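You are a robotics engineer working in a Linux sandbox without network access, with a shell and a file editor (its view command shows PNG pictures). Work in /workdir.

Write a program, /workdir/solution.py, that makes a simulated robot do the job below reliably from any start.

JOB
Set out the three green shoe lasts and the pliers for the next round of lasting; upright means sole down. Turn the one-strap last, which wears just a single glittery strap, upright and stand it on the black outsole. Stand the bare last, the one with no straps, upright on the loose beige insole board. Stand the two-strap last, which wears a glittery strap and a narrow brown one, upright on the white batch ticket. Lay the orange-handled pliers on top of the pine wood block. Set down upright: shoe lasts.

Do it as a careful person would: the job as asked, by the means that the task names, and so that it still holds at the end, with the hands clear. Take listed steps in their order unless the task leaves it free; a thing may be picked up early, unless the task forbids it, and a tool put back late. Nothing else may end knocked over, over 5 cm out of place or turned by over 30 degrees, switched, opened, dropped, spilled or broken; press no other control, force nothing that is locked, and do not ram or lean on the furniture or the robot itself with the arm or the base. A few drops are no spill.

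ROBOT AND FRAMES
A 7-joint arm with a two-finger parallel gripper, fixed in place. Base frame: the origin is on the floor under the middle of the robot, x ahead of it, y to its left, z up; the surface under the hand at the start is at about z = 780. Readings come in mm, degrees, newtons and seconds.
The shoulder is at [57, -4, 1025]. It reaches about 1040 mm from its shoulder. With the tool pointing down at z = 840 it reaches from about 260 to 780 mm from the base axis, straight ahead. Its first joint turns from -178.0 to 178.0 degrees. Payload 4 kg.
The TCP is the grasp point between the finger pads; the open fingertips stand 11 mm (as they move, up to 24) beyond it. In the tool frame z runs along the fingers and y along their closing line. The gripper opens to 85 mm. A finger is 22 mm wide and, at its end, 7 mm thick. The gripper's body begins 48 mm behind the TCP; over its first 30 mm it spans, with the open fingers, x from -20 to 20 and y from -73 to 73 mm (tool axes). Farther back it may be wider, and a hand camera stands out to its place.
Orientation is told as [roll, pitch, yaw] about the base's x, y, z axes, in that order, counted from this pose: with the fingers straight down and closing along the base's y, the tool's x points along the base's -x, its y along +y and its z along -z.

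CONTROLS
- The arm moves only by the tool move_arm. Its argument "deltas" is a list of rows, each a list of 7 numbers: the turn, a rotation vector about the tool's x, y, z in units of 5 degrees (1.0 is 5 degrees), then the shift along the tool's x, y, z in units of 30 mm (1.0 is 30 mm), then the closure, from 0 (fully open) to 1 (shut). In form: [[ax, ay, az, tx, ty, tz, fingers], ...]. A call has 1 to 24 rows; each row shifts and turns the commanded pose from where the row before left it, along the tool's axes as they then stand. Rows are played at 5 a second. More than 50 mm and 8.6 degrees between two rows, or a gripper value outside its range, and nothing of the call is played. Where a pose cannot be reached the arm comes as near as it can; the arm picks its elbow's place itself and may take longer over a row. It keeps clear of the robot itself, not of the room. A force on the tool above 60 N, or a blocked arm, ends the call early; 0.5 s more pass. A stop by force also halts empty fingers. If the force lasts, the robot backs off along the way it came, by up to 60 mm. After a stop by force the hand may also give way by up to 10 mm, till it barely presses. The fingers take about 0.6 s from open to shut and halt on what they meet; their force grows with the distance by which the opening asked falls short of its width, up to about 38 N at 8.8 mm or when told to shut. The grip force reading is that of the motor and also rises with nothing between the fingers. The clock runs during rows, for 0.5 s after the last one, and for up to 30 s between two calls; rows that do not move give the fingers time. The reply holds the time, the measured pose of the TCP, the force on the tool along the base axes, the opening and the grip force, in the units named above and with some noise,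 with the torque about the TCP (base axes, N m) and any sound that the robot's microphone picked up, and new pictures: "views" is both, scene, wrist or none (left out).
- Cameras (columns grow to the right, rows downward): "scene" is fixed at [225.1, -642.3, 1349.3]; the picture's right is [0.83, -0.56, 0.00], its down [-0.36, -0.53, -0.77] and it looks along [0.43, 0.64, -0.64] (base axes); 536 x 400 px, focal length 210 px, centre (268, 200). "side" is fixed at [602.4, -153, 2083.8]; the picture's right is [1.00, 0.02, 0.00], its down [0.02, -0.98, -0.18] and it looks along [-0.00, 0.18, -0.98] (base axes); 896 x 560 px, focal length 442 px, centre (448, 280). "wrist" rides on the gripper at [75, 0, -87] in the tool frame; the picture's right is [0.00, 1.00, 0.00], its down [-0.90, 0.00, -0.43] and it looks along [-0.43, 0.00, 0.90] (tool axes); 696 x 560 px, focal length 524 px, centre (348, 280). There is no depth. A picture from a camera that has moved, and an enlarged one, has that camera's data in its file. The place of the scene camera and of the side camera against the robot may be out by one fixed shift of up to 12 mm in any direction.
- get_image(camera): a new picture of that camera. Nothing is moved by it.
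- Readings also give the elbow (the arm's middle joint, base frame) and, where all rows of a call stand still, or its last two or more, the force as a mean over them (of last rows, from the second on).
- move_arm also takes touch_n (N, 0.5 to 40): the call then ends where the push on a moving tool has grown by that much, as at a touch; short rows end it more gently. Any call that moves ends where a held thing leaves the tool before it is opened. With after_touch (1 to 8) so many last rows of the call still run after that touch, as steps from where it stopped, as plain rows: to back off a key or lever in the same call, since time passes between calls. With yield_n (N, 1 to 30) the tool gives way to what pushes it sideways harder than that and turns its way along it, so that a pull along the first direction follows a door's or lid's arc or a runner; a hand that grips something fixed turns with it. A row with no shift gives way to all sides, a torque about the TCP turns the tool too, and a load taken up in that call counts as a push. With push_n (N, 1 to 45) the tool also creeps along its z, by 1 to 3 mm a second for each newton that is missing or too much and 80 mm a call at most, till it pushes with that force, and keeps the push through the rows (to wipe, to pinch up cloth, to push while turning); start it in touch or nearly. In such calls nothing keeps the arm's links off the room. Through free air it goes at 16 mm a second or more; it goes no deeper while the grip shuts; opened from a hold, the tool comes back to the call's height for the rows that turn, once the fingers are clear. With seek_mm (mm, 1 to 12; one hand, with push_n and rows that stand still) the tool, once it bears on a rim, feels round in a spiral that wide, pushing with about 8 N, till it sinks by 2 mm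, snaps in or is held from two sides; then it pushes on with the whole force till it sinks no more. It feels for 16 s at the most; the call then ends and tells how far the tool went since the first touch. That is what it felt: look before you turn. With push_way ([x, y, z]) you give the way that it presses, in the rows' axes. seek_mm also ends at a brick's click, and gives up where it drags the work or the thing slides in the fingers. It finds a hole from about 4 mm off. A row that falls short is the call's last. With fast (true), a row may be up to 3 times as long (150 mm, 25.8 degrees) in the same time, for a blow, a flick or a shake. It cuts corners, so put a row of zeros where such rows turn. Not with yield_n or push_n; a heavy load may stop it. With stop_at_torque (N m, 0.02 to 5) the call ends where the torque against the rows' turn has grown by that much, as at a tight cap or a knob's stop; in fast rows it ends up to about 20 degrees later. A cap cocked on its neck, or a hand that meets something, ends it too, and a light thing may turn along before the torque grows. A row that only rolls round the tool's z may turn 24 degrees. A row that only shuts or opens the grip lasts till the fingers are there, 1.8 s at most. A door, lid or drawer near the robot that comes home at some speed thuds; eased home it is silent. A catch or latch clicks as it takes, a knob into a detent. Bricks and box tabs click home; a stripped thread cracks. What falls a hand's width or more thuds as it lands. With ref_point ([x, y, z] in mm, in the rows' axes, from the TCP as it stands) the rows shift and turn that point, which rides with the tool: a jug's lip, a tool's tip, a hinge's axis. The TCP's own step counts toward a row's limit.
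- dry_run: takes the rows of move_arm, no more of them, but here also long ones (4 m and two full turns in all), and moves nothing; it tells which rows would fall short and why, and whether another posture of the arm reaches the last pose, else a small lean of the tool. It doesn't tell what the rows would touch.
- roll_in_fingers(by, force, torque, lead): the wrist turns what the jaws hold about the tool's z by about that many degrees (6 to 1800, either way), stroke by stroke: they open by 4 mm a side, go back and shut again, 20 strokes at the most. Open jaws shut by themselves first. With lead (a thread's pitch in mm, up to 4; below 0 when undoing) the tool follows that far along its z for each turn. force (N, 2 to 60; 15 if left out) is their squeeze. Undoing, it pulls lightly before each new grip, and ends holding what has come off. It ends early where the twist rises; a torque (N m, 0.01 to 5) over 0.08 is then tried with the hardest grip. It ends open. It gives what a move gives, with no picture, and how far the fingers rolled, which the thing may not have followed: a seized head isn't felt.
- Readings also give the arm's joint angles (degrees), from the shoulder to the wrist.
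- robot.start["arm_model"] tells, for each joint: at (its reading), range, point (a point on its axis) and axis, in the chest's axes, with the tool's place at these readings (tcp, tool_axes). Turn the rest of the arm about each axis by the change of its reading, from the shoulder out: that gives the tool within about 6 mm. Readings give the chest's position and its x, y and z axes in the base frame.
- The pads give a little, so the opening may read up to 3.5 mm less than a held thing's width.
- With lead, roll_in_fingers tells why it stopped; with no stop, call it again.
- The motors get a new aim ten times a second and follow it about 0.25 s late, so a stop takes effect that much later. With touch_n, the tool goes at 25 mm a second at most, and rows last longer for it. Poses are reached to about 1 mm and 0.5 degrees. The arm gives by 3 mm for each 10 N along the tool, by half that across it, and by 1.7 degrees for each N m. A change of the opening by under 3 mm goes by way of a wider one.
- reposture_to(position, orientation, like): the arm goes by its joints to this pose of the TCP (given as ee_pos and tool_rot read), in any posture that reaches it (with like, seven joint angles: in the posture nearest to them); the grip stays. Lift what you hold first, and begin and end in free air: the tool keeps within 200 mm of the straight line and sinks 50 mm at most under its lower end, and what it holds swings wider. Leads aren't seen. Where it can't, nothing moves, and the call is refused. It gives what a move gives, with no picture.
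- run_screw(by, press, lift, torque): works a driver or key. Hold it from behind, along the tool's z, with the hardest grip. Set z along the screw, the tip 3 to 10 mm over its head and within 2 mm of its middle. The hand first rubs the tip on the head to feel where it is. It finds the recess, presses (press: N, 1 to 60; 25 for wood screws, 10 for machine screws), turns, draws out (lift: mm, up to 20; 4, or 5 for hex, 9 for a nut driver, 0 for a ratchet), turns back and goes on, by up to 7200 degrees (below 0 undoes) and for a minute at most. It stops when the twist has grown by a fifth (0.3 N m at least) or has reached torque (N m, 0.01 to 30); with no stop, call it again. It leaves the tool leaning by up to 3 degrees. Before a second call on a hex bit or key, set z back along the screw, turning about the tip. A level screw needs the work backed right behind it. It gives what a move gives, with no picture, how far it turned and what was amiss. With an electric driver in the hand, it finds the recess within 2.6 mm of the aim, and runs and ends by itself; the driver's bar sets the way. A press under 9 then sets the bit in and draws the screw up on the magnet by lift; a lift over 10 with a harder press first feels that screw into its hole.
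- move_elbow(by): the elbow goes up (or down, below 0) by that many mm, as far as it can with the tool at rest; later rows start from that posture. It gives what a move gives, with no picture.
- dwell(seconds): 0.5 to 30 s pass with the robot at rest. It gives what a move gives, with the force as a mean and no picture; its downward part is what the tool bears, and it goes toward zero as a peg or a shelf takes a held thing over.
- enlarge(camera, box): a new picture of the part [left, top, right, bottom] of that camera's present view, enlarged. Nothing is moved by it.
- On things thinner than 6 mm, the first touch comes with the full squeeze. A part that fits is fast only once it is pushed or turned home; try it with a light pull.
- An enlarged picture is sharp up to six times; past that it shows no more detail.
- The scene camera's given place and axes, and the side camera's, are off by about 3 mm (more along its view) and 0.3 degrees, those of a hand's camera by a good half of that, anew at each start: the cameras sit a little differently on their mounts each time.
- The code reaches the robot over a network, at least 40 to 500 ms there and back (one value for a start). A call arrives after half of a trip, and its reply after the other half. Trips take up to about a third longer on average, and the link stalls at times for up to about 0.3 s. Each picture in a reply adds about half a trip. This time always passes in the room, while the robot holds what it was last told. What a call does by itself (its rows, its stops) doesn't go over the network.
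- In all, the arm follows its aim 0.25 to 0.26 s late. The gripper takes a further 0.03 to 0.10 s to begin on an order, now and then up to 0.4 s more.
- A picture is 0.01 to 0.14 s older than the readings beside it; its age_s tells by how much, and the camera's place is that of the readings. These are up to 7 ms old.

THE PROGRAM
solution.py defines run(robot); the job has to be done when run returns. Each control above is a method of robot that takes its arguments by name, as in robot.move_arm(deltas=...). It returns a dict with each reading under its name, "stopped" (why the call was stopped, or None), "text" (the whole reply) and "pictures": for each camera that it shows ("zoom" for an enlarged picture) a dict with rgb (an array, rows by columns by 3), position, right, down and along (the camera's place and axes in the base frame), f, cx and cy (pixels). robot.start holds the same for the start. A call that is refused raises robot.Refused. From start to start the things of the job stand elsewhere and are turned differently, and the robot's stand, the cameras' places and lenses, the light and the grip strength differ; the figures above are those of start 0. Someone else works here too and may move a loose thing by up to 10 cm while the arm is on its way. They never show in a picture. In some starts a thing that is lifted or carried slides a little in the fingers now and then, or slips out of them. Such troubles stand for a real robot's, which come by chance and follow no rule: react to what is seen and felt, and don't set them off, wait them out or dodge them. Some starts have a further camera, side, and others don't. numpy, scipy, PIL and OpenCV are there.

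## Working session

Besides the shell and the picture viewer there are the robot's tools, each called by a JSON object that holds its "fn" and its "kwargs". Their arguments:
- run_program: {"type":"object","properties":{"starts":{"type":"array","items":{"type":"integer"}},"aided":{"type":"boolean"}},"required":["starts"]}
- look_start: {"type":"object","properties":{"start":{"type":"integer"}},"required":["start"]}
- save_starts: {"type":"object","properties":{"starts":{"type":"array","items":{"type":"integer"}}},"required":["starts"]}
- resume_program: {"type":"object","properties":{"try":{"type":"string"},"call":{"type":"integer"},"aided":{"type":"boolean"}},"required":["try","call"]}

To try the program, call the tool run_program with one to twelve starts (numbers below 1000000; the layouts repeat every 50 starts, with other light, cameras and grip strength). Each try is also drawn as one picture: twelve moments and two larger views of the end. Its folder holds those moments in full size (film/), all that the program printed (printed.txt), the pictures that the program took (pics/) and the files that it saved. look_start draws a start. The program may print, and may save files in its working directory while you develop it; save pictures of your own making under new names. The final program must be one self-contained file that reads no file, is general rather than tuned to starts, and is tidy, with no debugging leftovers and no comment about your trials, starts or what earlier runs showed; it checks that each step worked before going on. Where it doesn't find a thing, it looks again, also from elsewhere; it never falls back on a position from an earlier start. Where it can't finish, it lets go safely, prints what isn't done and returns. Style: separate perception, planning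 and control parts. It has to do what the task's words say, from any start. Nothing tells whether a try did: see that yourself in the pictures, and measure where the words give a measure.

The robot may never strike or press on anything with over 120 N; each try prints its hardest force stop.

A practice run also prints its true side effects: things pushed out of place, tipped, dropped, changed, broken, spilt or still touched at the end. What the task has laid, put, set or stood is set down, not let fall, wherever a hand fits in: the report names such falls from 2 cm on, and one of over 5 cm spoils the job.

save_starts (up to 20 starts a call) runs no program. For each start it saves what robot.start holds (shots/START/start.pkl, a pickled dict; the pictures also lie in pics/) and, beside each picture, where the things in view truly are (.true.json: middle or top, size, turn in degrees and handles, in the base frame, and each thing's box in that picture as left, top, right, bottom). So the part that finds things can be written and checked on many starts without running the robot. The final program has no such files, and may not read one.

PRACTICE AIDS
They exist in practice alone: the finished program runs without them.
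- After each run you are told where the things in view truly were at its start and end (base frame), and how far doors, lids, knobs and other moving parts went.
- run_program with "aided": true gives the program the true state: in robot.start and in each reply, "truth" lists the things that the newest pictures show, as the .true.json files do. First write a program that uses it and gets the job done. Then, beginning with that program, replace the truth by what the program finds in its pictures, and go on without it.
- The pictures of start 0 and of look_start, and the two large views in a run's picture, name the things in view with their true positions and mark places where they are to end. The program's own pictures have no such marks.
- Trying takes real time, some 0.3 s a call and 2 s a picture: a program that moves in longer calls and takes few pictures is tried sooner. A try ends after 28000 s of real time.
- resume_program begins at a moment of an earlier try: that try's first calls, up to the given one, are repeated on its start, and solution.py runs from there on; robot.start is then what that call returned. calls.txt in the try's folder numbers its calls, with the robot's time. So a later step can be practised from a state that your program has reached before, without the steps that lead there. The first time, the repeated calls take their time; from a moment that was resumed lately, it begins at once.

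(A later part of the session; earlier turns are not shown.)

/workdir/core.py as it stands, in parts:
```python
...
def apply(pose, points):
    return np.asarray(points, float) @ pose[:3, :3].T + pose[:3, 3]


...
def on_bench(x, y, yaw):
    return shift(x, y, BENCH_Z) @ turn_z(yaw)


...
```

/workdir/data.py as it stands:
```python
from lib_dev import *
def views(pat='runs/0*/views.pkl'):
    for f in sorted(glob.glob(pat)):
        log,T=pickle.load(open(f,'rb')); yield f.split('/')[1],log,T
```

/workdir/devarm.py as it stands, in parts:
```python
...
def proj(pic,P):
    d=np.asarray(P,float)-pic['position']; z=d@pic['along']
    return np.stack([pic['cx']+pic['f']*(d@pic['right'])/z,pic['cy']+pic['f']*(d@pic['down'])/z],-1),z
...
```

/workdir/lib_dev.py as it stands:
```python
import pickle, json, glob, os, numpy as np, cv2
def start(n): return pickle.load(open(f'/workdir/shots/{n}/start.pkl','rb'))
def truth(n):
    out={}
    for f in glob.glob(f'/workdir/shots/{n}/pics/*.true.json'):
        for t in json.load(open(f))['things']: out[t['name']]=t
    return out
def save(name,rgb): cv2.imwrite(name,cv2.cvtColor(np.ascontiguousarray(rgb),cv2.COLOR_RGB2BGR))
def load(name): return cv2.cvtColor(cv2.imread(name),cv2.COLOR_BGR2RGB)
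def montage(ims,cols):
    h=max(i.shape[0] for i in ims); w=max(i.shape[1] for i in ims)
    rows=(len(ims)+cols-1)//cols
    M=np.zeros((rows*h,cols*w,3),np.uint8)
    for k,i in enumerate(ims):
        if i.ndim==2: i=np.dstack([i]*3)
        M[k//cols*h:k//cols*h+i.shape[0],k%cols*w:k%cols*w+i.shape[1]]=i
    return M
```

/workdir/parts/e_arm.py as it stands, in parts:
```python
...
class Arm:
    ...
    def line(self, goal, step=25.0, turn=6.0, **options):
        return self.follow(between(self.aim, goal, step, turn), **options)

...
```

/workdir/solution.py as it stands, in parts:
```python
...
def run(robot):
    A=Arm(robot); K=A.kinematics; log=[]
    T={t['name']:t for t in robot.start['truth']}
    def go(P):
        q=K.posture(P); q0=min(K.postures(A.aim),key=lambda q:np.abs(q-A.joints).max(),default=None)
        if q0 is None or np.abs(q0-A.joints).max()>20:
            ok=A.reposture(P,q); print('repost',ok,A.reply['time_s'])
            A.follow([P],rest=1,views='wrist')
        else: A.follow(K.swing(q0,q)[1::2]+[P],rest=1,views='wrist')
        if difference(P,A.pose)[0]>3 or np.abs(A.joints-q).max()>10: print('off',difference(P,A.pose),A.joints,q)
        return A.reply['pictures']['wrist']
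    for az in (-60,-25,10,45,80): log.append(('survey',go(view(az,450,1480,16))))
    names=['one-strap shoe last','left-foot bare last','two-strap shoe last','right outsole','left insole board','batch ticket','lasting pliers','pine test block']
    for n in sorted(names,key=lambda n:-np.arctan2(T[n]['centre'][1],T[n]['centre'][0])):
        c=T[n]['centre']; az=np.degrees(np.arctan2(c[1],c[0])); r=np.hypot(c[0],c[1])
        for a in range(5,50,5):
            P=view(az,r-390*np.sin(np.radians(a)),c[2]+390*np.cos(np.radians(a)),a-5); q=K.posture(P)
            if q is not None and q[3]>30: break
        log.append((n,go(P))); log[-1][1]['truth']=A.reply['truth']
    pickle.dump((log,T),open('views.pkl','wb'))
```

View /workdir/tmp/m.png

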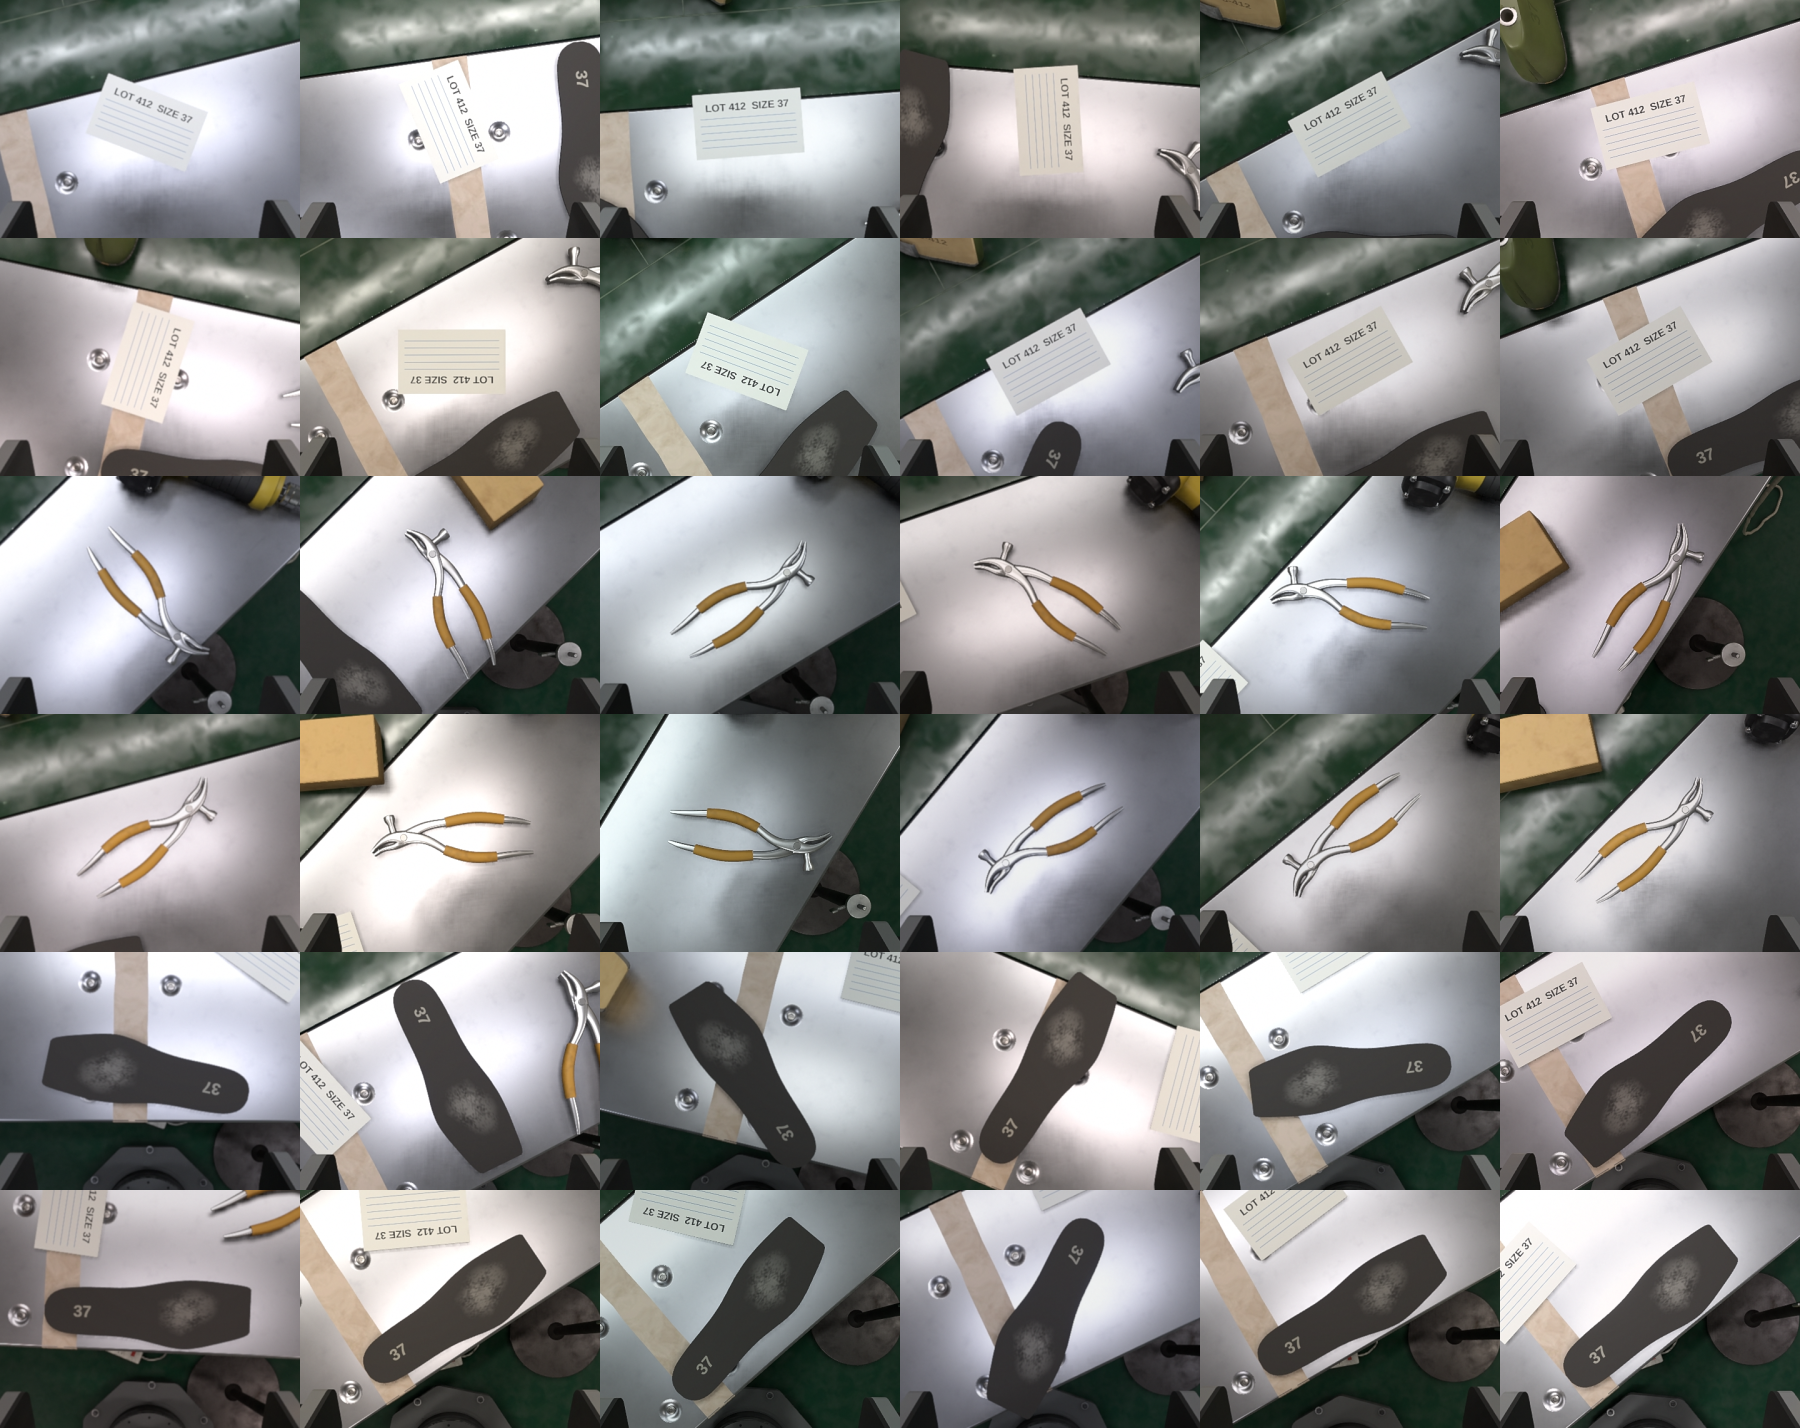

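```bash
cd /workdir; cat > tmp/avg.py <<'E'
import sys; sys.path.insert(0,'/workdir')
from data import *; from core import *; from devarm import proj
def rect(p,T,z,hx,hy,res=.5):
    X,Y=np.meshgrid(np.arange(-hx,hx,res),np.arange(hy,-hy,-res))
    uv,_=proj(p,apply(T,np.stack([X,Y,0*X+z],-1)))
    return cv2.remap(p['rgb'],(uv[...,0]-.5).astype(np.float32),(uv[...,1]-.5).astype(np.float32),cv2.INTER_LINEAR)
out={}
for name,z in (('batch ticket',2),('right outsole',4),('lasting pliers',7),('left insole board',10),('pine test block',35),('two-strap shoe last',45)):
    ims=[]
    for nm,log,T in views():
        p=dict(log)[name]; t=T[name]
        ims.append(rect(p,on_bench(*t['centre'][:2],t['yaw']),z,140,55,1/3))
    out[name]=np.median(ims,0).astype(np.uint8)
pickle.dump(out,open('tmp/avg.pkl','wb'))
ims=[]
for k,im in out.items():
    im=im.copy()
    for x in range(-140,141,20): cv2.line(im,((x+140)*3,0),((x+140)*3,8),(255,0,0)); cv2.putText(im,str(x),((x+140)*3-10,20),0,.35,(255,0,0))
    for y in range(-40,41,20): cv2.line(im,(0,(55-y)*3),(8,(55-y)*3),(255,0,0)); cv2.putText(im,str(y),(10,(55-y)*3+4),0,.35,(255,0,0))
    ims.append(im)
save('tmp/m.png',montage(ims,2))
E
python3 tmp/avg.py
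```

```text
(no output)
```

View /workdir/tmp/m.png

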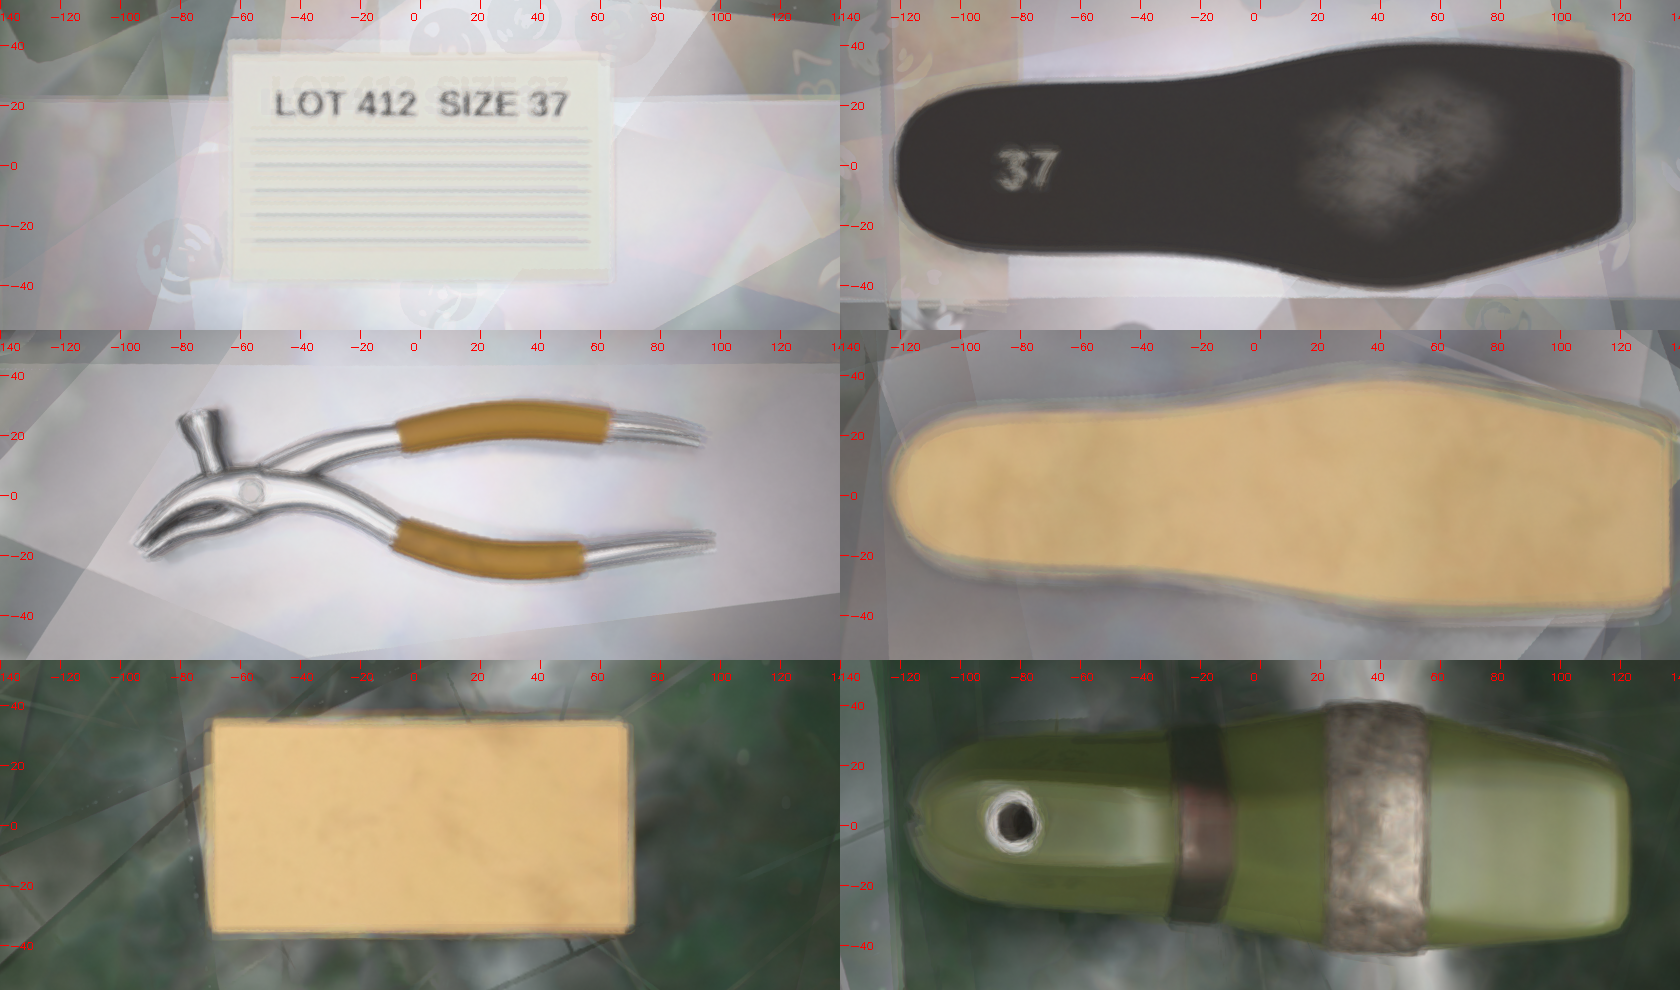

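```bash
cd /workdir && ls && ls parts runs && cat parts/a_geometry.py parts/b_shapes.py
```

```text
__pycache__
bare.npy
core.py
data.py
devarm.py
devlib.py
fitlast.py
kin.py
lib_dev.py
parts
pics
pics.py
rollx.py
runs
scanlib.py
shots
solution.py
start0
tmp
parts:
a_geometry.py
b_shapes.py
d_plan.py
e_arm.py

runs:
003_start2
004_start24
005_start24
006_start2
007_start2
008_start24
009_start24
010_start24
011_start0
011_start1
011_start13
011_start18
011_start2
011_start3
011_start4
011_start5
011_start6
011_start7
011_start8
011_start9
import cv2
import numpy as np
from scipy import ndimage
from scipy.spatial import ConvexHull, cKDTree
from scipy.spatial.transform import Rotation

BENCH_Z = 780.0

# ----------------------------------------------------------------------------
# Geometry: poses are 4 x 4 matrices, lengths are mm, angles are degrees
# ----------------------------------------------------------------------------


def shift(x=0.0, y=0.0, z=0.0):
    pose = np.eye(4)
    pose[:3, 3] = x, y, z
    return pose


def spin(rotvec):
    pose = np.eye(4)
    pose[:3, :3] = cv2.Rodrigues(np.radians(np.asarray(rotvec, float)))[0]
    return pose


def turn_x(angle):
    return spin([angle, 0, 0])


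def turn_y(angle):
    return spin([0, angle, 0])


def turn_z(angle):
    return spin([0, 0, angle])


def inverse(pose):
    return np.linalg.inv(pose)


def apply(pose, points):
    return np.asarray(points, float) @ pose[:3, :3].T + pose[:3, 3]


def rotvec_between(a, b):
    """The turn that takes pose a to pose b, in a's axes."""
    return Rotation.from_matrix(a[:3, :3].T @ b[:3, :3]).as_rotvec(degrees=True)


def difference(a, b):
    """Distance and angle between two poses."""
    return np.linalg.norm(a[:3, 3] - b[:3, 3]), np.linalg.norm(rotvec_between(a, b))


def heading(pose):
    return np.degrees(np.arctan2(pose[1, 0], pose[0, 0]))


def tilt(pose):
    return np.degrees(np.arccos(np.clip(pose[2, 2], -1, 1)))


def wrap(angle):
    return (angle + 180.0) % 360.0 - 180.0


def on_bench(x, y, yaw):
    return shift(x, y, BENCH_Z) @ turn_z(yaw)


def between(a, b, step=25.0, turn=6.0):
    """Evenly spaced poses on the straight way from a (left out) to b."""
    distance, angle = difference(a, b)
    count = max(1, int(np.ceil(max(distance / step, angle / turn))))
    rotvec, way = rotvec_between(a, b), b[:3, 3] - a[:3, 3]
    return [shift(*(way * k / count)) @ a @ spin(rotvec * k / count) for k in range(1, count + 1)]


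TOOL_DOWN = turn_y(180)


# ----------------------------------------------------------------------------
# Shapes: x runs toward the toe, z up from the face that the thing rests on
# ----------------------------------------------------------------------------

# Cross-sections of the bare (left-foot) last from heel to toe: x at sole and top,
# z at sole and top, middle y at sole and top, four half-widths from sole to top.
LAST_SECTIONS = np.array([
    [-122, -110, 6, 86, 3, 3, 5, 16, 12, 3],
    [-114, -105, 2, 91, 2, 4, 20, 24, 16, 7],
    [-101, -93, 0, 94, 2, 3, 27, 29, 22, 14],
    [-79, -75, 2, 98, 2, 3, 30, 31, 23, 15],
    [-54, -53, 4, 100, 1, 3, 28, 32, 24, 15],
    [-30, -31, 4, 97, 1, 2, 27, 33, 24, 13],
    [-4, -7, 3, 78, 1, -2, 34, 37, 27, 13],
    [23, 17, 0, 53, 1, -3, 41, 43, 34, 18],
    [48, 40, 2, 42, 1, -4, 43, 45, 42, 29],
    [69, 64, 13, 44, -2, -5, 40, 42, 39, 32],
    [95, 90, 28, 50, -4, -7, 35, 35, 34, 29],
    [121, 116, 42, 56, -7, -8, 29, 29, 29, 27],
    [125, 124, 46, 57, -7, -8, 26, 26, 25, 23]], float)
LAST_FLANK = [(0, 0, .9), (.06, 0, 1), (.25, 1, 1), (.58, 2, 1), (.93, 3, 1), (1, 3, .6)]


def last_rings():
    s = LAST_SECTIONS
    flank = [(1, *f) for f in LAST_FLANK] + [(-1, *f) for f in LAST_FLANK[::-1]]
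    return np.stack([np.stack([s[:, 0] + h * (s[:, 1] - s[:, 0]),
                               s[:, 4] + h * (s[:, 5] - s[:, 4]) + side * part * s[:, 6 + column],
                               s[:, 2] + h * (s[:, 3] - s[:, 2])], -1)
                     for side, h, column, part in flank], 1)
```

```bash
cd /workdir && cat parts/d_plan.py parts/e_arm.py rollx.py
```

```text
class Kinematics:
    """The arm as it stands with its elbow straight above the line from shoulder to wrist."""

    def __init__(self, start):
        model = start["arm_model"]
        chest, axes = np.array(start["chest position"]), np.array(start["chest axes"])
        joints = chest + np.array(model["point"]) @ axes
        self.shoulder = np.append(joints[0, :2], joints[1, 2])
        self.upper_arm = np.linalg.norm(joints[3] - joints[1])
        self.forearm = np.linalg.norm(joints[5] - joints[3])
        self.hand = np.linalg.norm(chest + np.array(model["tcp"]) @ axes - joints[5])
        self.limits = np.array(model["range"], float)

    def pose(self, q):
        return (shift(*self.shoulder) @ turn_z(q[0]) @ turn_y(q[1]) @ shift(z=self.upper_arm)
                @ turn_y(q[3]) @ shift(z=self.forearm) @ turn_z(-q[4]) @ turn_y(q[5])
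                @ turn_z(180 - q[6]) @ shift(z=self.hand))

    def postures(self, pose):
        """Both sets of joint angles for a tool pose, or none where it is out of reach."""
        x, y, z = pose[:3, 3] - self.hand * pose[:3, 2] - self.shoulder
        a, b = self.upper_arm, self.forearm
        cosine = (x * x + y * y + z * z - a * a - b * b) / (2 * a * b)
        if abs(cosine) >= 1:
            return []
        elbow = np.arccos(cosine)
        rise = np.arctan2(np.hypot(x, y), z) - np.arctan2(b * np.sin(elbow), a + b * cosine)
        q1, q2, q4 = np.degrees([np.arctan2(y, x), rise, elbow])
        m = (turn_z(q1) @ turn_y(q2 + q4)).T[:3, :3] @ pose[:3, :3]
        q5, q6, q7 = np.degrees([-np.arctan2(m[1, 2], m[0, 2]), np.arccos(np.clip(m[2, 2], -1, 1)),
                                 np.pi - np.arctan2(m[2, 1], -m[2, 0])])
        return [np.array([q1, q2, 0, q4, wrap(q5 + flip), sign * q6, wrap(q7 + flip)])
                for flip, sign in ((0, 1), (180, -1))]

    def slack(self, q):
        """Degrees left to the nearest joint limit; a nearly straight elbow counts as one."""
        return min((q - self.limits[:, 0]).min(), (self.limits[:, 1] - q).min(), q[3] - 8)

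    def posture(self, pose):
        """The usable posture with the least twisted forearm, or None."""
        usable = [q for q in self.postures(pose) if self.slack(q) > 4]
        return min(usable, key=lambda q: abs(q[4]), default=None)

    def track(self, poses, q):
        """Follows a path from posture q; gives the last posture and the least slack, or None."""
        slack = np.inf
        for pose in poses:
            nearest = min(self.postures(pose), key=lambda other: np.abs(other - q).max(), default=None)
            if nearest is None or np.abs(nearest - q).max() > 60:
                return None
            q, slack = nearest, min(slack, self.slack(nearest))
            if slack < 4:
                return None
        return q, slack

    def swing(self, q_from, q_to):
        """Tool poses along the straight way in joint space, close enough together for rows."""
        count = int(np.ceil(np.abs(q_to - q_from).max() / 4)) + 1
        return [self.pose(q_from + (q_to - q_from) * k / count) for k in range(1, count + 1)]


FULL_GAP = 85.0


class Arm:
    """Moves the arm and keeps its newest readings."""

    def __init__(self, robot):
        self.robot = robot
        self.kinematics = Kinematics(robot.start)
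        self.closure = 0.0
        self.read(robot.start)
        self.aim = self.pose

    def read(self, reply):
        self.reply = reply
        self.pose = shift(*reply["ee_pos"]) @ TOOL_DOWN
        self.pose[:3, :3] = Rotation.from_euler("xyz", reply["tool_rot"], degrees=True).as_matrix() @ TOOL_DOWN[:3, :3]
        self.joints = np.array(reply["joint angles"])
        self.gap = reply["finger_gap"]
        self.force = np.array(reply["ft_force"])
        self.torque = np.array(reply["wrist_torque"])

    def follow(self, poses, gaps=None, rest=0, **options):
        """Plays a path of tool poses; tells whether the tool got to its end."""
        rows, ends, at = [], [], self.aim
        for index, goal in enumerate(poses):
            if gaps is not None:
                self.closure = float(np.clip(1 - gaps[index] / FULL_GAP, 0, 1))
            for pose in between(at, goal, 48, 8.4):
                rows.append([*(rotvec_between(at, pose) / 5), *((inverse(at) @ pose)[:3, 3] / 30), self.closure])
                ends.append(pose)
                at = pose
        rows += [[0] * 6 + [self.closure]] * rest
        ends += [at] * rest
        for first in range(0, len(rows), 24):
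            chunk = np.array(rows[first:first + 24], float)
            self.read(self.robot.move_arm(deltas=chunk.tolist(), **options))
            self.aim = ends[first + len(chunk) - 1]
            if self.reply["stopped"] or "out of reach" in self.reply["text"]:
                self.aim = self.pose
                return False
        return True

    def line(self, goal, step=25.0, turn=6.0, **options):
        return self.follow(between(self.aim, goal, step, turn), **options)

    def set_gap(self, gap, rest=2):
        self.follow([self.aim], [gap], rest)

    def reposture(self, pose, q):
        orientation = Rotation.from_matrix(pose[:3, :3] @ TOOL_DOWN[:3, :3].T).as_euler("xyz", degrees=True)
        try:
            self.read(self.robot.reposture_to(position=pose[:3, 3].tolist(), orientation=orientation.tolist(),
                                              like=q.tolist()))
        except self.robot.Refused:
            return False
        distance, angle = difference(pose, self.pose)
        arrived = distance < 4 and angle < 2
        self.aim = pose if arrived else self.pose
        return arrived

from core import *
def rest_pose(V,side,tau,lift=0):
    R=turn_x(-side*tau); P=apply(R,V); fore=V[:,0]>10
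    ps=np.arange(-25,25,.1); Z=-np.sin(np.radians(ps))[:,None]*P[:,0]+np.cos(np.radians(ps))[:,None]*P[:,2]
    k=np.argmin(np.abs(Z[:,fore].min(1)-lift-Z[:,~fore].min(1)))
    return shift(z=-Z[k].min())@turn_y(ps[k])@R
def roll(V,start,side,taus,lift=0):
    yaw=heading(start); out=[]; prev=start; rear=V[V[:,0]<-50]
    for t in taus:
        T=on_bench(0,0,yaw)@rest_pose(V,side,t,lift)
        c=rear[np.argmin(apply(T,rear)[:,2]+apply(prev,rear)[:,2])]
        T=shift(*(apply(prev,c)-apply(T,c))[:2])@T; out.append(T); prev=T
    return out
def hand_points(g):
    tip=24-13*(g/85)**2; h=g/2
    q=[(11,h,tip),(11,h+7,tip),(11,h+12,tip-35),(14,h+31,tip-59),(20,72,-78),(20,40,-48)]
    P=[(a*x,b*y,z) for x,y,z in q for a in (1,-1) for b in (1,-1)]
    P+=[(r*np.cos(a),r*np.sin(a),z) for r,z in ((40,-85),(47,-142),(47,-310)) for a in np.arange(12)*np.pi/6]
    P+=[(95,y,z) for y in (-22,22) for z in (-70,-105)]+[(80,y,-150) for y in (-50,50)]
    return np.array(P)
def toe_grip(side,beta,x,y,slope=22,flip=0):
    z=np.interp(x,[48,69,95,121],[22,29,40,50])+2
    # tool z from the toe (beta 0) round to the upper side (beta 90); tool y along the forepart's normal
    return shift(x,-side*y,z)@turn_y(-slope)@turn_z(-side*beta)@turn_y(-90)@turn_z(-90*side+flip)
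V1=last_rings().reshape(-1,3)*[.976,-.978,.995]+[0,0,3]
```

```bash
cd /workdir && cat solution.py lib_dev.py devlib.py devarm.py data.py pics.py scanlib.py fitlast.py
```

```text
import sys,time,pickle; sys.path.insert(0,'/workdir')
from core import *
from devlib import show,tr
CAM=shift(75,0,-87)@turn_y(-25.66)@turn_z(90)
def view(az,r,z,a):
    return turn_z(az)@shift(r,0,z)@turn_y(-a)@TOOL_DOWN@turn_z(-90)@inverse(CAM)
def run(robot):
    A=Arm(robot); K=A.kinematics; log=[]
    T={t['name']:t for t in robot.start['truth']}
    def go(P):
        q=K.posture(P); q0=min(K.postures(A.aim),key=lambda q:np.abs(q-A.joints).max(),default=None)
        if q0 is None or np.abs(q0-A.joints).max()>20:
            ok=A.reposture(P,q); print('repost',ok,A.reply['time_s'])
            A.follow([P],rest=1,views='wrist')
        else: A.follow(K.swing(q0,q)[1::2]+[P],rest=1,views='wrist')
        if difference(P,A.pose)[0]>3 or np.abs(A.joints-q).max()>10: print('off',difference(P,A.pose),A.joints,q)
        return A.reply['pictures']['wrist']
    for az in (-60,-25,10,45,80): log.append(('survey',go(view(az,450,1480,16))))
    names=['one-strap shoe last','left-foot bare last','two-strap shoe last','right outsole','left insole board','batch ticket','lasting pliers','pine test block']
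    for n in sorted(names,key=lambda n:-np.arctan2(T[n]['centre'][1],T[n]['centre'][0])):
        c=T[n]['centre']; az=np.degrees(np.arctan2(c[1],c[0])); r=np.hypot(c[0],c[1])
        for a in range(5,50,5):
            P=view(az,r-390*np.sin(np.radians(a)),c[2]+390*np.cos(np.radians(a)),a-5); q=K.posture(P)
            if q is not None and q[3]>30: break
        log.append((n,go(P))); log[-1][1]['truth']=A.reply['truth']
    pickle.dump((log,T),open('views.pkl','wb'))
import pickle, json, glob, os, numpy as np, cv2
def start(n): return pickle.load(open(f'/workdir/shots/{n}/start.pkl','rb'))
def truth(n):
    out={}
    for f in glob.glob(f'/workdir/shots/{n}/pics/*.true.json'):
        for t in json.load(open(f))['things']: out[t['name']]=t
    return out
def save(name,rgb): cv2.imwrite(name,cv2.cvtColor(np.ascontiguousarray(rgb),cv2.COLOR_RGB2BGR))
def load(name): return cv2.cvtColor(cv2.imread(name),cv2.COLOR_BGR2RGB)
def montage(ims,cols):
    h=max(i.shape[0] for i in ims); w=max(i.shape[1] for i in ims)
    rows=(len(ims)+cols-1)//cols
    M=np.zeros((rows*h,cols*w,3),np.uint8)
    for k,i in enumerate(ims):
        if i.ndim==2: i=np.dstack([i]*3)
        M[k//cols*h:k//cols*h+i.shape[0],k%cols*w:k%cols*w+i.shape[1]]=i
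    return M
from devarm import *
def show(o,tag=''):
    print(tag,'t%.0f'%o['time_s'],o['ee_pos'],o['tool_rot'],'F',o['ft_force'],'M',o['wrist_torque'],'gap',o['finger_gap'],o['finger_force'],(o['stopped'] or '')[:50])
def tr(o,n): 
    t=[t for t in o['truth'] if n in t['name']]; return (t[0]['centre'],t[0]['yaw'],t[0]['tilt']) if t else None
def zoom(robot,cam,P,r):
    pic=robot.start['pictures'][cam]; uv,z=proj(pic,P); r=r*pic['f']/z
    h,w=pic['rgb'].shape[:2]
    return robot.enlarge(camera=cam,box=[max(0,int(uv[0]-r)),max(0,int(uv[1]-r*.75)),min(w,int(uv[0]+r)),min(h,int(uv[1]+r*.75))])
import numpy as np, pickle
from kin import *
CAM_P=np.array([75.,0,-87]); a=np.arcsin(0.433)
CAM_R=np.array([[0,1,0],[-np.cos(a),0,-np.sin(a)],[-np.sin(a),0,np.cos(a)]]).T  # columns right, down, along in tool
def proj(pic,P):
    d=np.asarray(P,float)-pic['position']; z=d@pic['along']
    return np.stack([pic['cx']+pic['f']*(d@pic['right'])/z,pic['cy']+pic['f']*(d@pic['down'])/z],-1),z
def campose(c,t,down):
    al=(t-c)/np.linalg.norm(t-c); d=down-al*(down@al); d/=np.linalg.norm(d); r=np.cross(d,al)
    R=np.c_[r,d,al]@CAM_R.T
    return c-R@CAM_P,R
class Arm:
    def __init__(s,robot):
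        s.r=robot; s.k=Kin(robot.start); s.take(robot.start); s.grip=0.
    def take(s,o):
        s.o=o
        if 'ee_pos' in o: s.p=np.array(o['ee_pos']); s.R=rpy2R(o['tool_rot']); s.q=np.radians(o['joint angles'])
        return o
    def solve(s,p,R):
        az=np.arctan2(p[1],p[0]); best=None
        for q7 in (0,2,-2):
          for q3 in (0,.8,-.8):
            for q6 in (1,-1):
              q=s.k.ik(p,R,[az,.7,q3,1.2,0,q6,q7])
              if q is None: continue
              P=s.k.fk(q)[2]
              if P[3,2]<1080 or P[5,2]<930 or q[1]<-.3: continue
              c=abs(q[2])+.3*abs(q[4])+.2*abs(q[6])
              if best is None or c<best[0]: best=(c,q)
          if best and best[0]<1: break
        return None if best is None else best[1]
    def goto(s,p,R):
        q=s.solve(p,R)
        if q is None: return None
        try: return s.take(s.r.reposture_to(position=list(map(float,p)),orientation=list(map(float,R2rpy(R))),like=list(map(float,np.degrees(q)))))
        except s.r.Refused as e: print('refused',e); return None
    def line(s,p=None,R=None,grip=None,step=30,turn=6,hold=0,**kw):
        p=s.p if p is None else np.array(p,float); R=s.R if R is None else R
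        g0=s.grip; g1=g0 if grip is None else grip
        w=Rot.from_matrix(s.R.T@R).as_rotvec()
        n=max(1,int(np.ceil(max(np.linalg.norm(p-s.p)/step,np.degrees(np.linalg.norm(w))/turn))))
        rows=[[*(np.degrees(w)/n/5),*((s.R@rot(w*i/n)).T@(p-s.p)/n/30),g1] for i in range(n)]+[[0]*6+[g1]]*hold
        s.grip=g1
        for i in range(0,len(rows),24):
            o=s.take(s.r.move_arm(deltas=[list(map(float,r)) for r in rows[i:i+24]],**kw))
            if o['stopped']: print('stopped',o['stopped']); break
        return o
from lib_dev import *
def views(pat='runs/0*/views.pkl'):
    for f in sorted(glob.glob(pat)):
        log,T=pickle.load(open(f,'rb')); yield f.split('/')[1],log,T
import sys
import os; os.path.exists("tmp/m.png") and os.remove("tmp/m.png")
from lib_dev import *
d=sorted(glob.glob('runs/*'))[-1] if len(sys.argv)<2 or sys.argv[1]=='-' else glob.glob('runs/%s*'%sys.argv[1])[0]
pat=sys.argv[2] if len(sys.argv)>2 else '*'
w=int(sys.argv[3]) if len(sys.argv)>3 else 450
ims=[]
fs=[f for f in sorted(glob.glob(d+'/pics/%s.png'%pat)) if '/000_' not in f]
if len(sys.argv)>4: a,b=map(int,sys.argv[4].split(':')); fs=fs[a:b]
for f in fs:
    im=load(f); im=np.clip(255*(im/255.)**.75,0,255).astype(np.uint8); im=cv2.resize(im,(w,int(w*im.shape[0]/im.shape[1])),interpolation=cv2.INTER_AREA)
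    cv2.putText(im,os.path.basename(f)[:-4],(2,14),0,.5,(255,255,0),1); ims.append(im)
save('tmp/m.png',montage(ims,min(len(ims),1800//w)))
from lib_dev import *; from devarm import *
L=pickle.load(open('runs/005_start24/scan.pkl','rb'))+pickle.load(open('runs/004_start24/scan.pkl','rb'))
def olive(rgb):
    f=cv2.GaussianBlur(rgb.astype(np.float32),(0,0),1.2); r,g,b=f[...,0],f[...,1],f[...,2]
    return ((r-b)/(g+4)>0.08)&((g-r)/(g+4)>0.03)&((g-b)/(g+4)>.2)
from scanlib import *
from scipy import ndimage as ndi
from scipy.spatial import cKDTree
from scipy.interpolate import PchipInterpolator, CubicSpline
np.set_printoptions(precision=1,suppress=True,linewidth=150)
# columns: xb xt zb zt yb yt w0 w1 w2 w3
P0=np.array([
[-124,-110,2,88,0,0,8,8,6,3],
[-118,-104,1,93,0,0,19,20,16,8],
[-104,-94,0,97,0,0,27,29,24,11],
[-80,-76,3,100,0,0,29,32,26,11],
[-55,-55,6,98,0,0,29,32,26,11],
[-30,-32,6,85,0,0,31,33,26,11],
[-5,-8,3,62,0,0,37,38,29,13],
[20,17,0,48,0,0,43,43,35,19],
[45,40,5,44,0,0,44,44,39,26],
[70,64,17,48,0,0,40,40,37,28],
[95,90,31,55,0,0,34,34,32,26],
[118,114,44,61,0,0,28,28,27,23],
[124,122,49,59,0,0,25,26,25,22]],float)
# ring template: (height fraction, width column, factor)
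HALF=[(0,0,.9),(.06,0,1),(.25,1,1),(.58,2,1),(.93,3,1),(1,3,.6)]
def rings(P):
    out=[]
    for sg,seq in ((1,HALF),(-1,HALF[::-1])):
        for h,c,f in seq:
            out.append(np.stack([P[:,0]+h*(P[:,1]-P[:,0]),P[:,4]+h*(P[:,5]-P[:,4])+sg*f*P[:,6+c],P[:,2]+h*(P[:,3]-P[:,2])],-1))
    return np.stack(out,1)
def dense(V,a=6,b=3):
    n,m,_=V.shape
    s=np.linspace(0,n-1,(n-1)*a+1); i=np.minimum(s.astype(int),n-2); f=(s-i)[:,None,None]
    V=V[i]*(1-f)+V[i+1]*f
    return np.concatenate([V*(1-k/b)+np.roll(V,-1,1)*k/b for k in range(b)],1)
def sil(V,pic):
    uv,_=proj(pic,V); m=np.zeros(pic['rgb'].shape[:2],np.uint8)
    for i in range(len(uv)-1):
        cv2.fillConvexPoly(m,np.round(cv2.convexHull(uv[i:i+2].reshape(-1,2).astype(np.float32))*16).astype(np.int32),1,shift=4)
    return m
def sdf(m): 
    m=m.astype(np.uint8); return cv2.distanceTransform(1-m,cv2.DIST_L2,5)-cv2.distanceTransform(m,cv2.DIST_L2,5)
if __name__=='__main__':
    views=[]
    for n,el,az,p,t in L:
        if 'bare' not in n: continue
        m=olive(p['rgb']).astype(np.uint8); m=cv2.morphologyEx(m,cv2.MORPH_CLOSE,np.ones((5,5))); m=ndi.binary_fill_holes(m)
        d=cv2.GaussianBlur(sdf(m),(0,0),1.5); views.append((p,d,np.gradient(d)))
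    R=rotz(t['yaw']) if 0 else None
    t=[l[4] for l in L if 'bare' in l[0]][0]; R=rotz(t['yaw']); o=np.array([*t['centre'][:2],780.])
    B=np.stack([dense(rings(e.reshape(P0.shape))).reshape(-1,3) for e in np.eye(P0.size)],-1)
    B=np.einsum('ij,njk->nik',R,B)
    P=P0.copy(); n=len(P0)
    D2=np.kron(np.diff(np.eye(n),1,axis=0),np.eye(10))
    for it in range(30):
        A=[];b=[]; X=B@P.ravel()+o
        for p,d,(gy,gx) in views:
            s=sdf(sil(rings(P)@R.T+o,p)); uv,z=proj(p,X)
            ok=(uv[:,0]>3)&(uv[:,0]<692)&(uv[:,1]>3)&(uv[:,1]<556)
            smp=lambda im:ndi.map_coordinates(im,uv[:,::-1].T,order=1,mode='nearest')
            ok&=smp(s)>-1.6
            sy,sx=np.gradient(cv2.GaussianBlur(s,(0,0),2)); nx,ny=smp(sx),smp(sy)
            ok&=(nx*smp(gx)+ny*smp(gy))>.4
            r=smp(d)*z/p['f']
            N=nx[:,None]*p['right']+ny[:,None]*p['down']; ray=X-p['position']; ray/=np.linalg.norm(ray,axis=1)[:,None]
            N-=ray*(N*ray).sum(1)[:,None]; N/=np.linalg.norm(N,axis=1)[:,None]+1e-9
            c=4 if it<10 else 1.5
            w=1/np.sqrt(1+(r/c)**2)**2
            A.append((np.einsum('ni,nik->nk',N,B)*w[:,None])[ok]); b.append((-r*w)[ok])
        A=np.vstack(A); b=np.concatenate(b); dP=(P-P0).ravel()
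        W=np.tile([.5,.5,.08,.08,.08,.08,.1,.1,.1,.1],n); W[:2]=.05; W[-10:-8]=.05
        sol=np.linalg.lstsq(np.vstack([A,.25*D2,np.diag(W),.7*np.eye(P.size)]),np.r_[b,-.25*D2@dP,-W*dP,np.zeros(P.size)],rcond=None)[0]
        P+=sol.reshape(P.shape)
    print(np.sqrt(np.mean(b**2)),len(b)); print(P); np.save('bare.npy',P)
    V=rings(P).reshape(-1,3); print(V.min(0),V.max(0))
    ims=[]
    for p,d,g in views:
        im=np.clip(255*(p['rgb']/255.)**.6,0,255).astype(np.uint8)
        cs,_=cv2.findContours(sil(rings(P)@R.T+o,p),cv2.RETR_LIST,cv2.CHAIN_APPROX_NONE); cv2.drawContours(im,cs,-1,(255,0,255),1)
        ims.append(cv2.resize(im,(400,322),interpolation=cv2.INTER_AREA))
    save('tmp/m.png',montage(ims,4))
```

```bash
cd /workdir && cat > tmp/v.py <<'E'
import sys; sys.path.insert(0,'/workdir')
from data import *
k=sys.argv[1]
for name,log,T in views():
    if name.endswith('start'+k):
        ims=[cv2.resize(p['rgb'],(400,322),interpolation=cv2.INTER_AREA) for l,p in log]
        save('tmp/m.png',montage(ims,5))
        for n,t in T.items(): print(n,t['centre'],t['yaw'])
E
python tmp/v.py 3; python -c "
from lib_dev import *
s=start(3); print(s.keys()); print(s['pictures']['wrist'].keys()); print(truth(3)['lasting pliers'])"
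```

```text
one-strap shoe last [731.0, 389.0, 812.0] -116.0
right outsole [420.0, 101.0, 782.0] 146.0
left-foot bare last [245.0, 791.0, 830.0] 113.0
left insole board [159.0, 423.0, 804.0] 25.0
two-strap shoe last [542.0, 438.0, 832.0] 42.0
batch ticket [465.0, 235.0, 781.0] -48.0
lasting pliers [615.0, -128.0, 787.0] 135.0
pine test block [678.0, 36.0, 797.0] -69.0
dict_keys(['stopped', 'text', 'time_s', 'ee_pos', 'tool_rot', 'ft_force', 'wrist_torque', 'finger_gap', 'finger_force', 'joint angles', 'elbow', 'chest position', 'chest axes', 'pictures', 'arm_model'])
dict_keys(['position', 'right', 'down', 'along', 'f', 'cx', 'cy', 'age_s', 'rgb'])
{'name': 'lasting pliers', 'centre': [615.0, -128.0, 787.0], 'size': [192.0, 57.0, 14.0], 'yaw': 135.0, 'tilt': 0, 'foot_top_z': [780.0, 794.0], 'box': [424, 167, 449, 193]}Traceback (most recent call last):
  File "/workdir/tmp/v.py", line 8, in <module>
    for n,t in T.items(): print(n,t['centre'],t['yaw'])
                                              ~^^^^^^^
KeyError: 'yaw'
```

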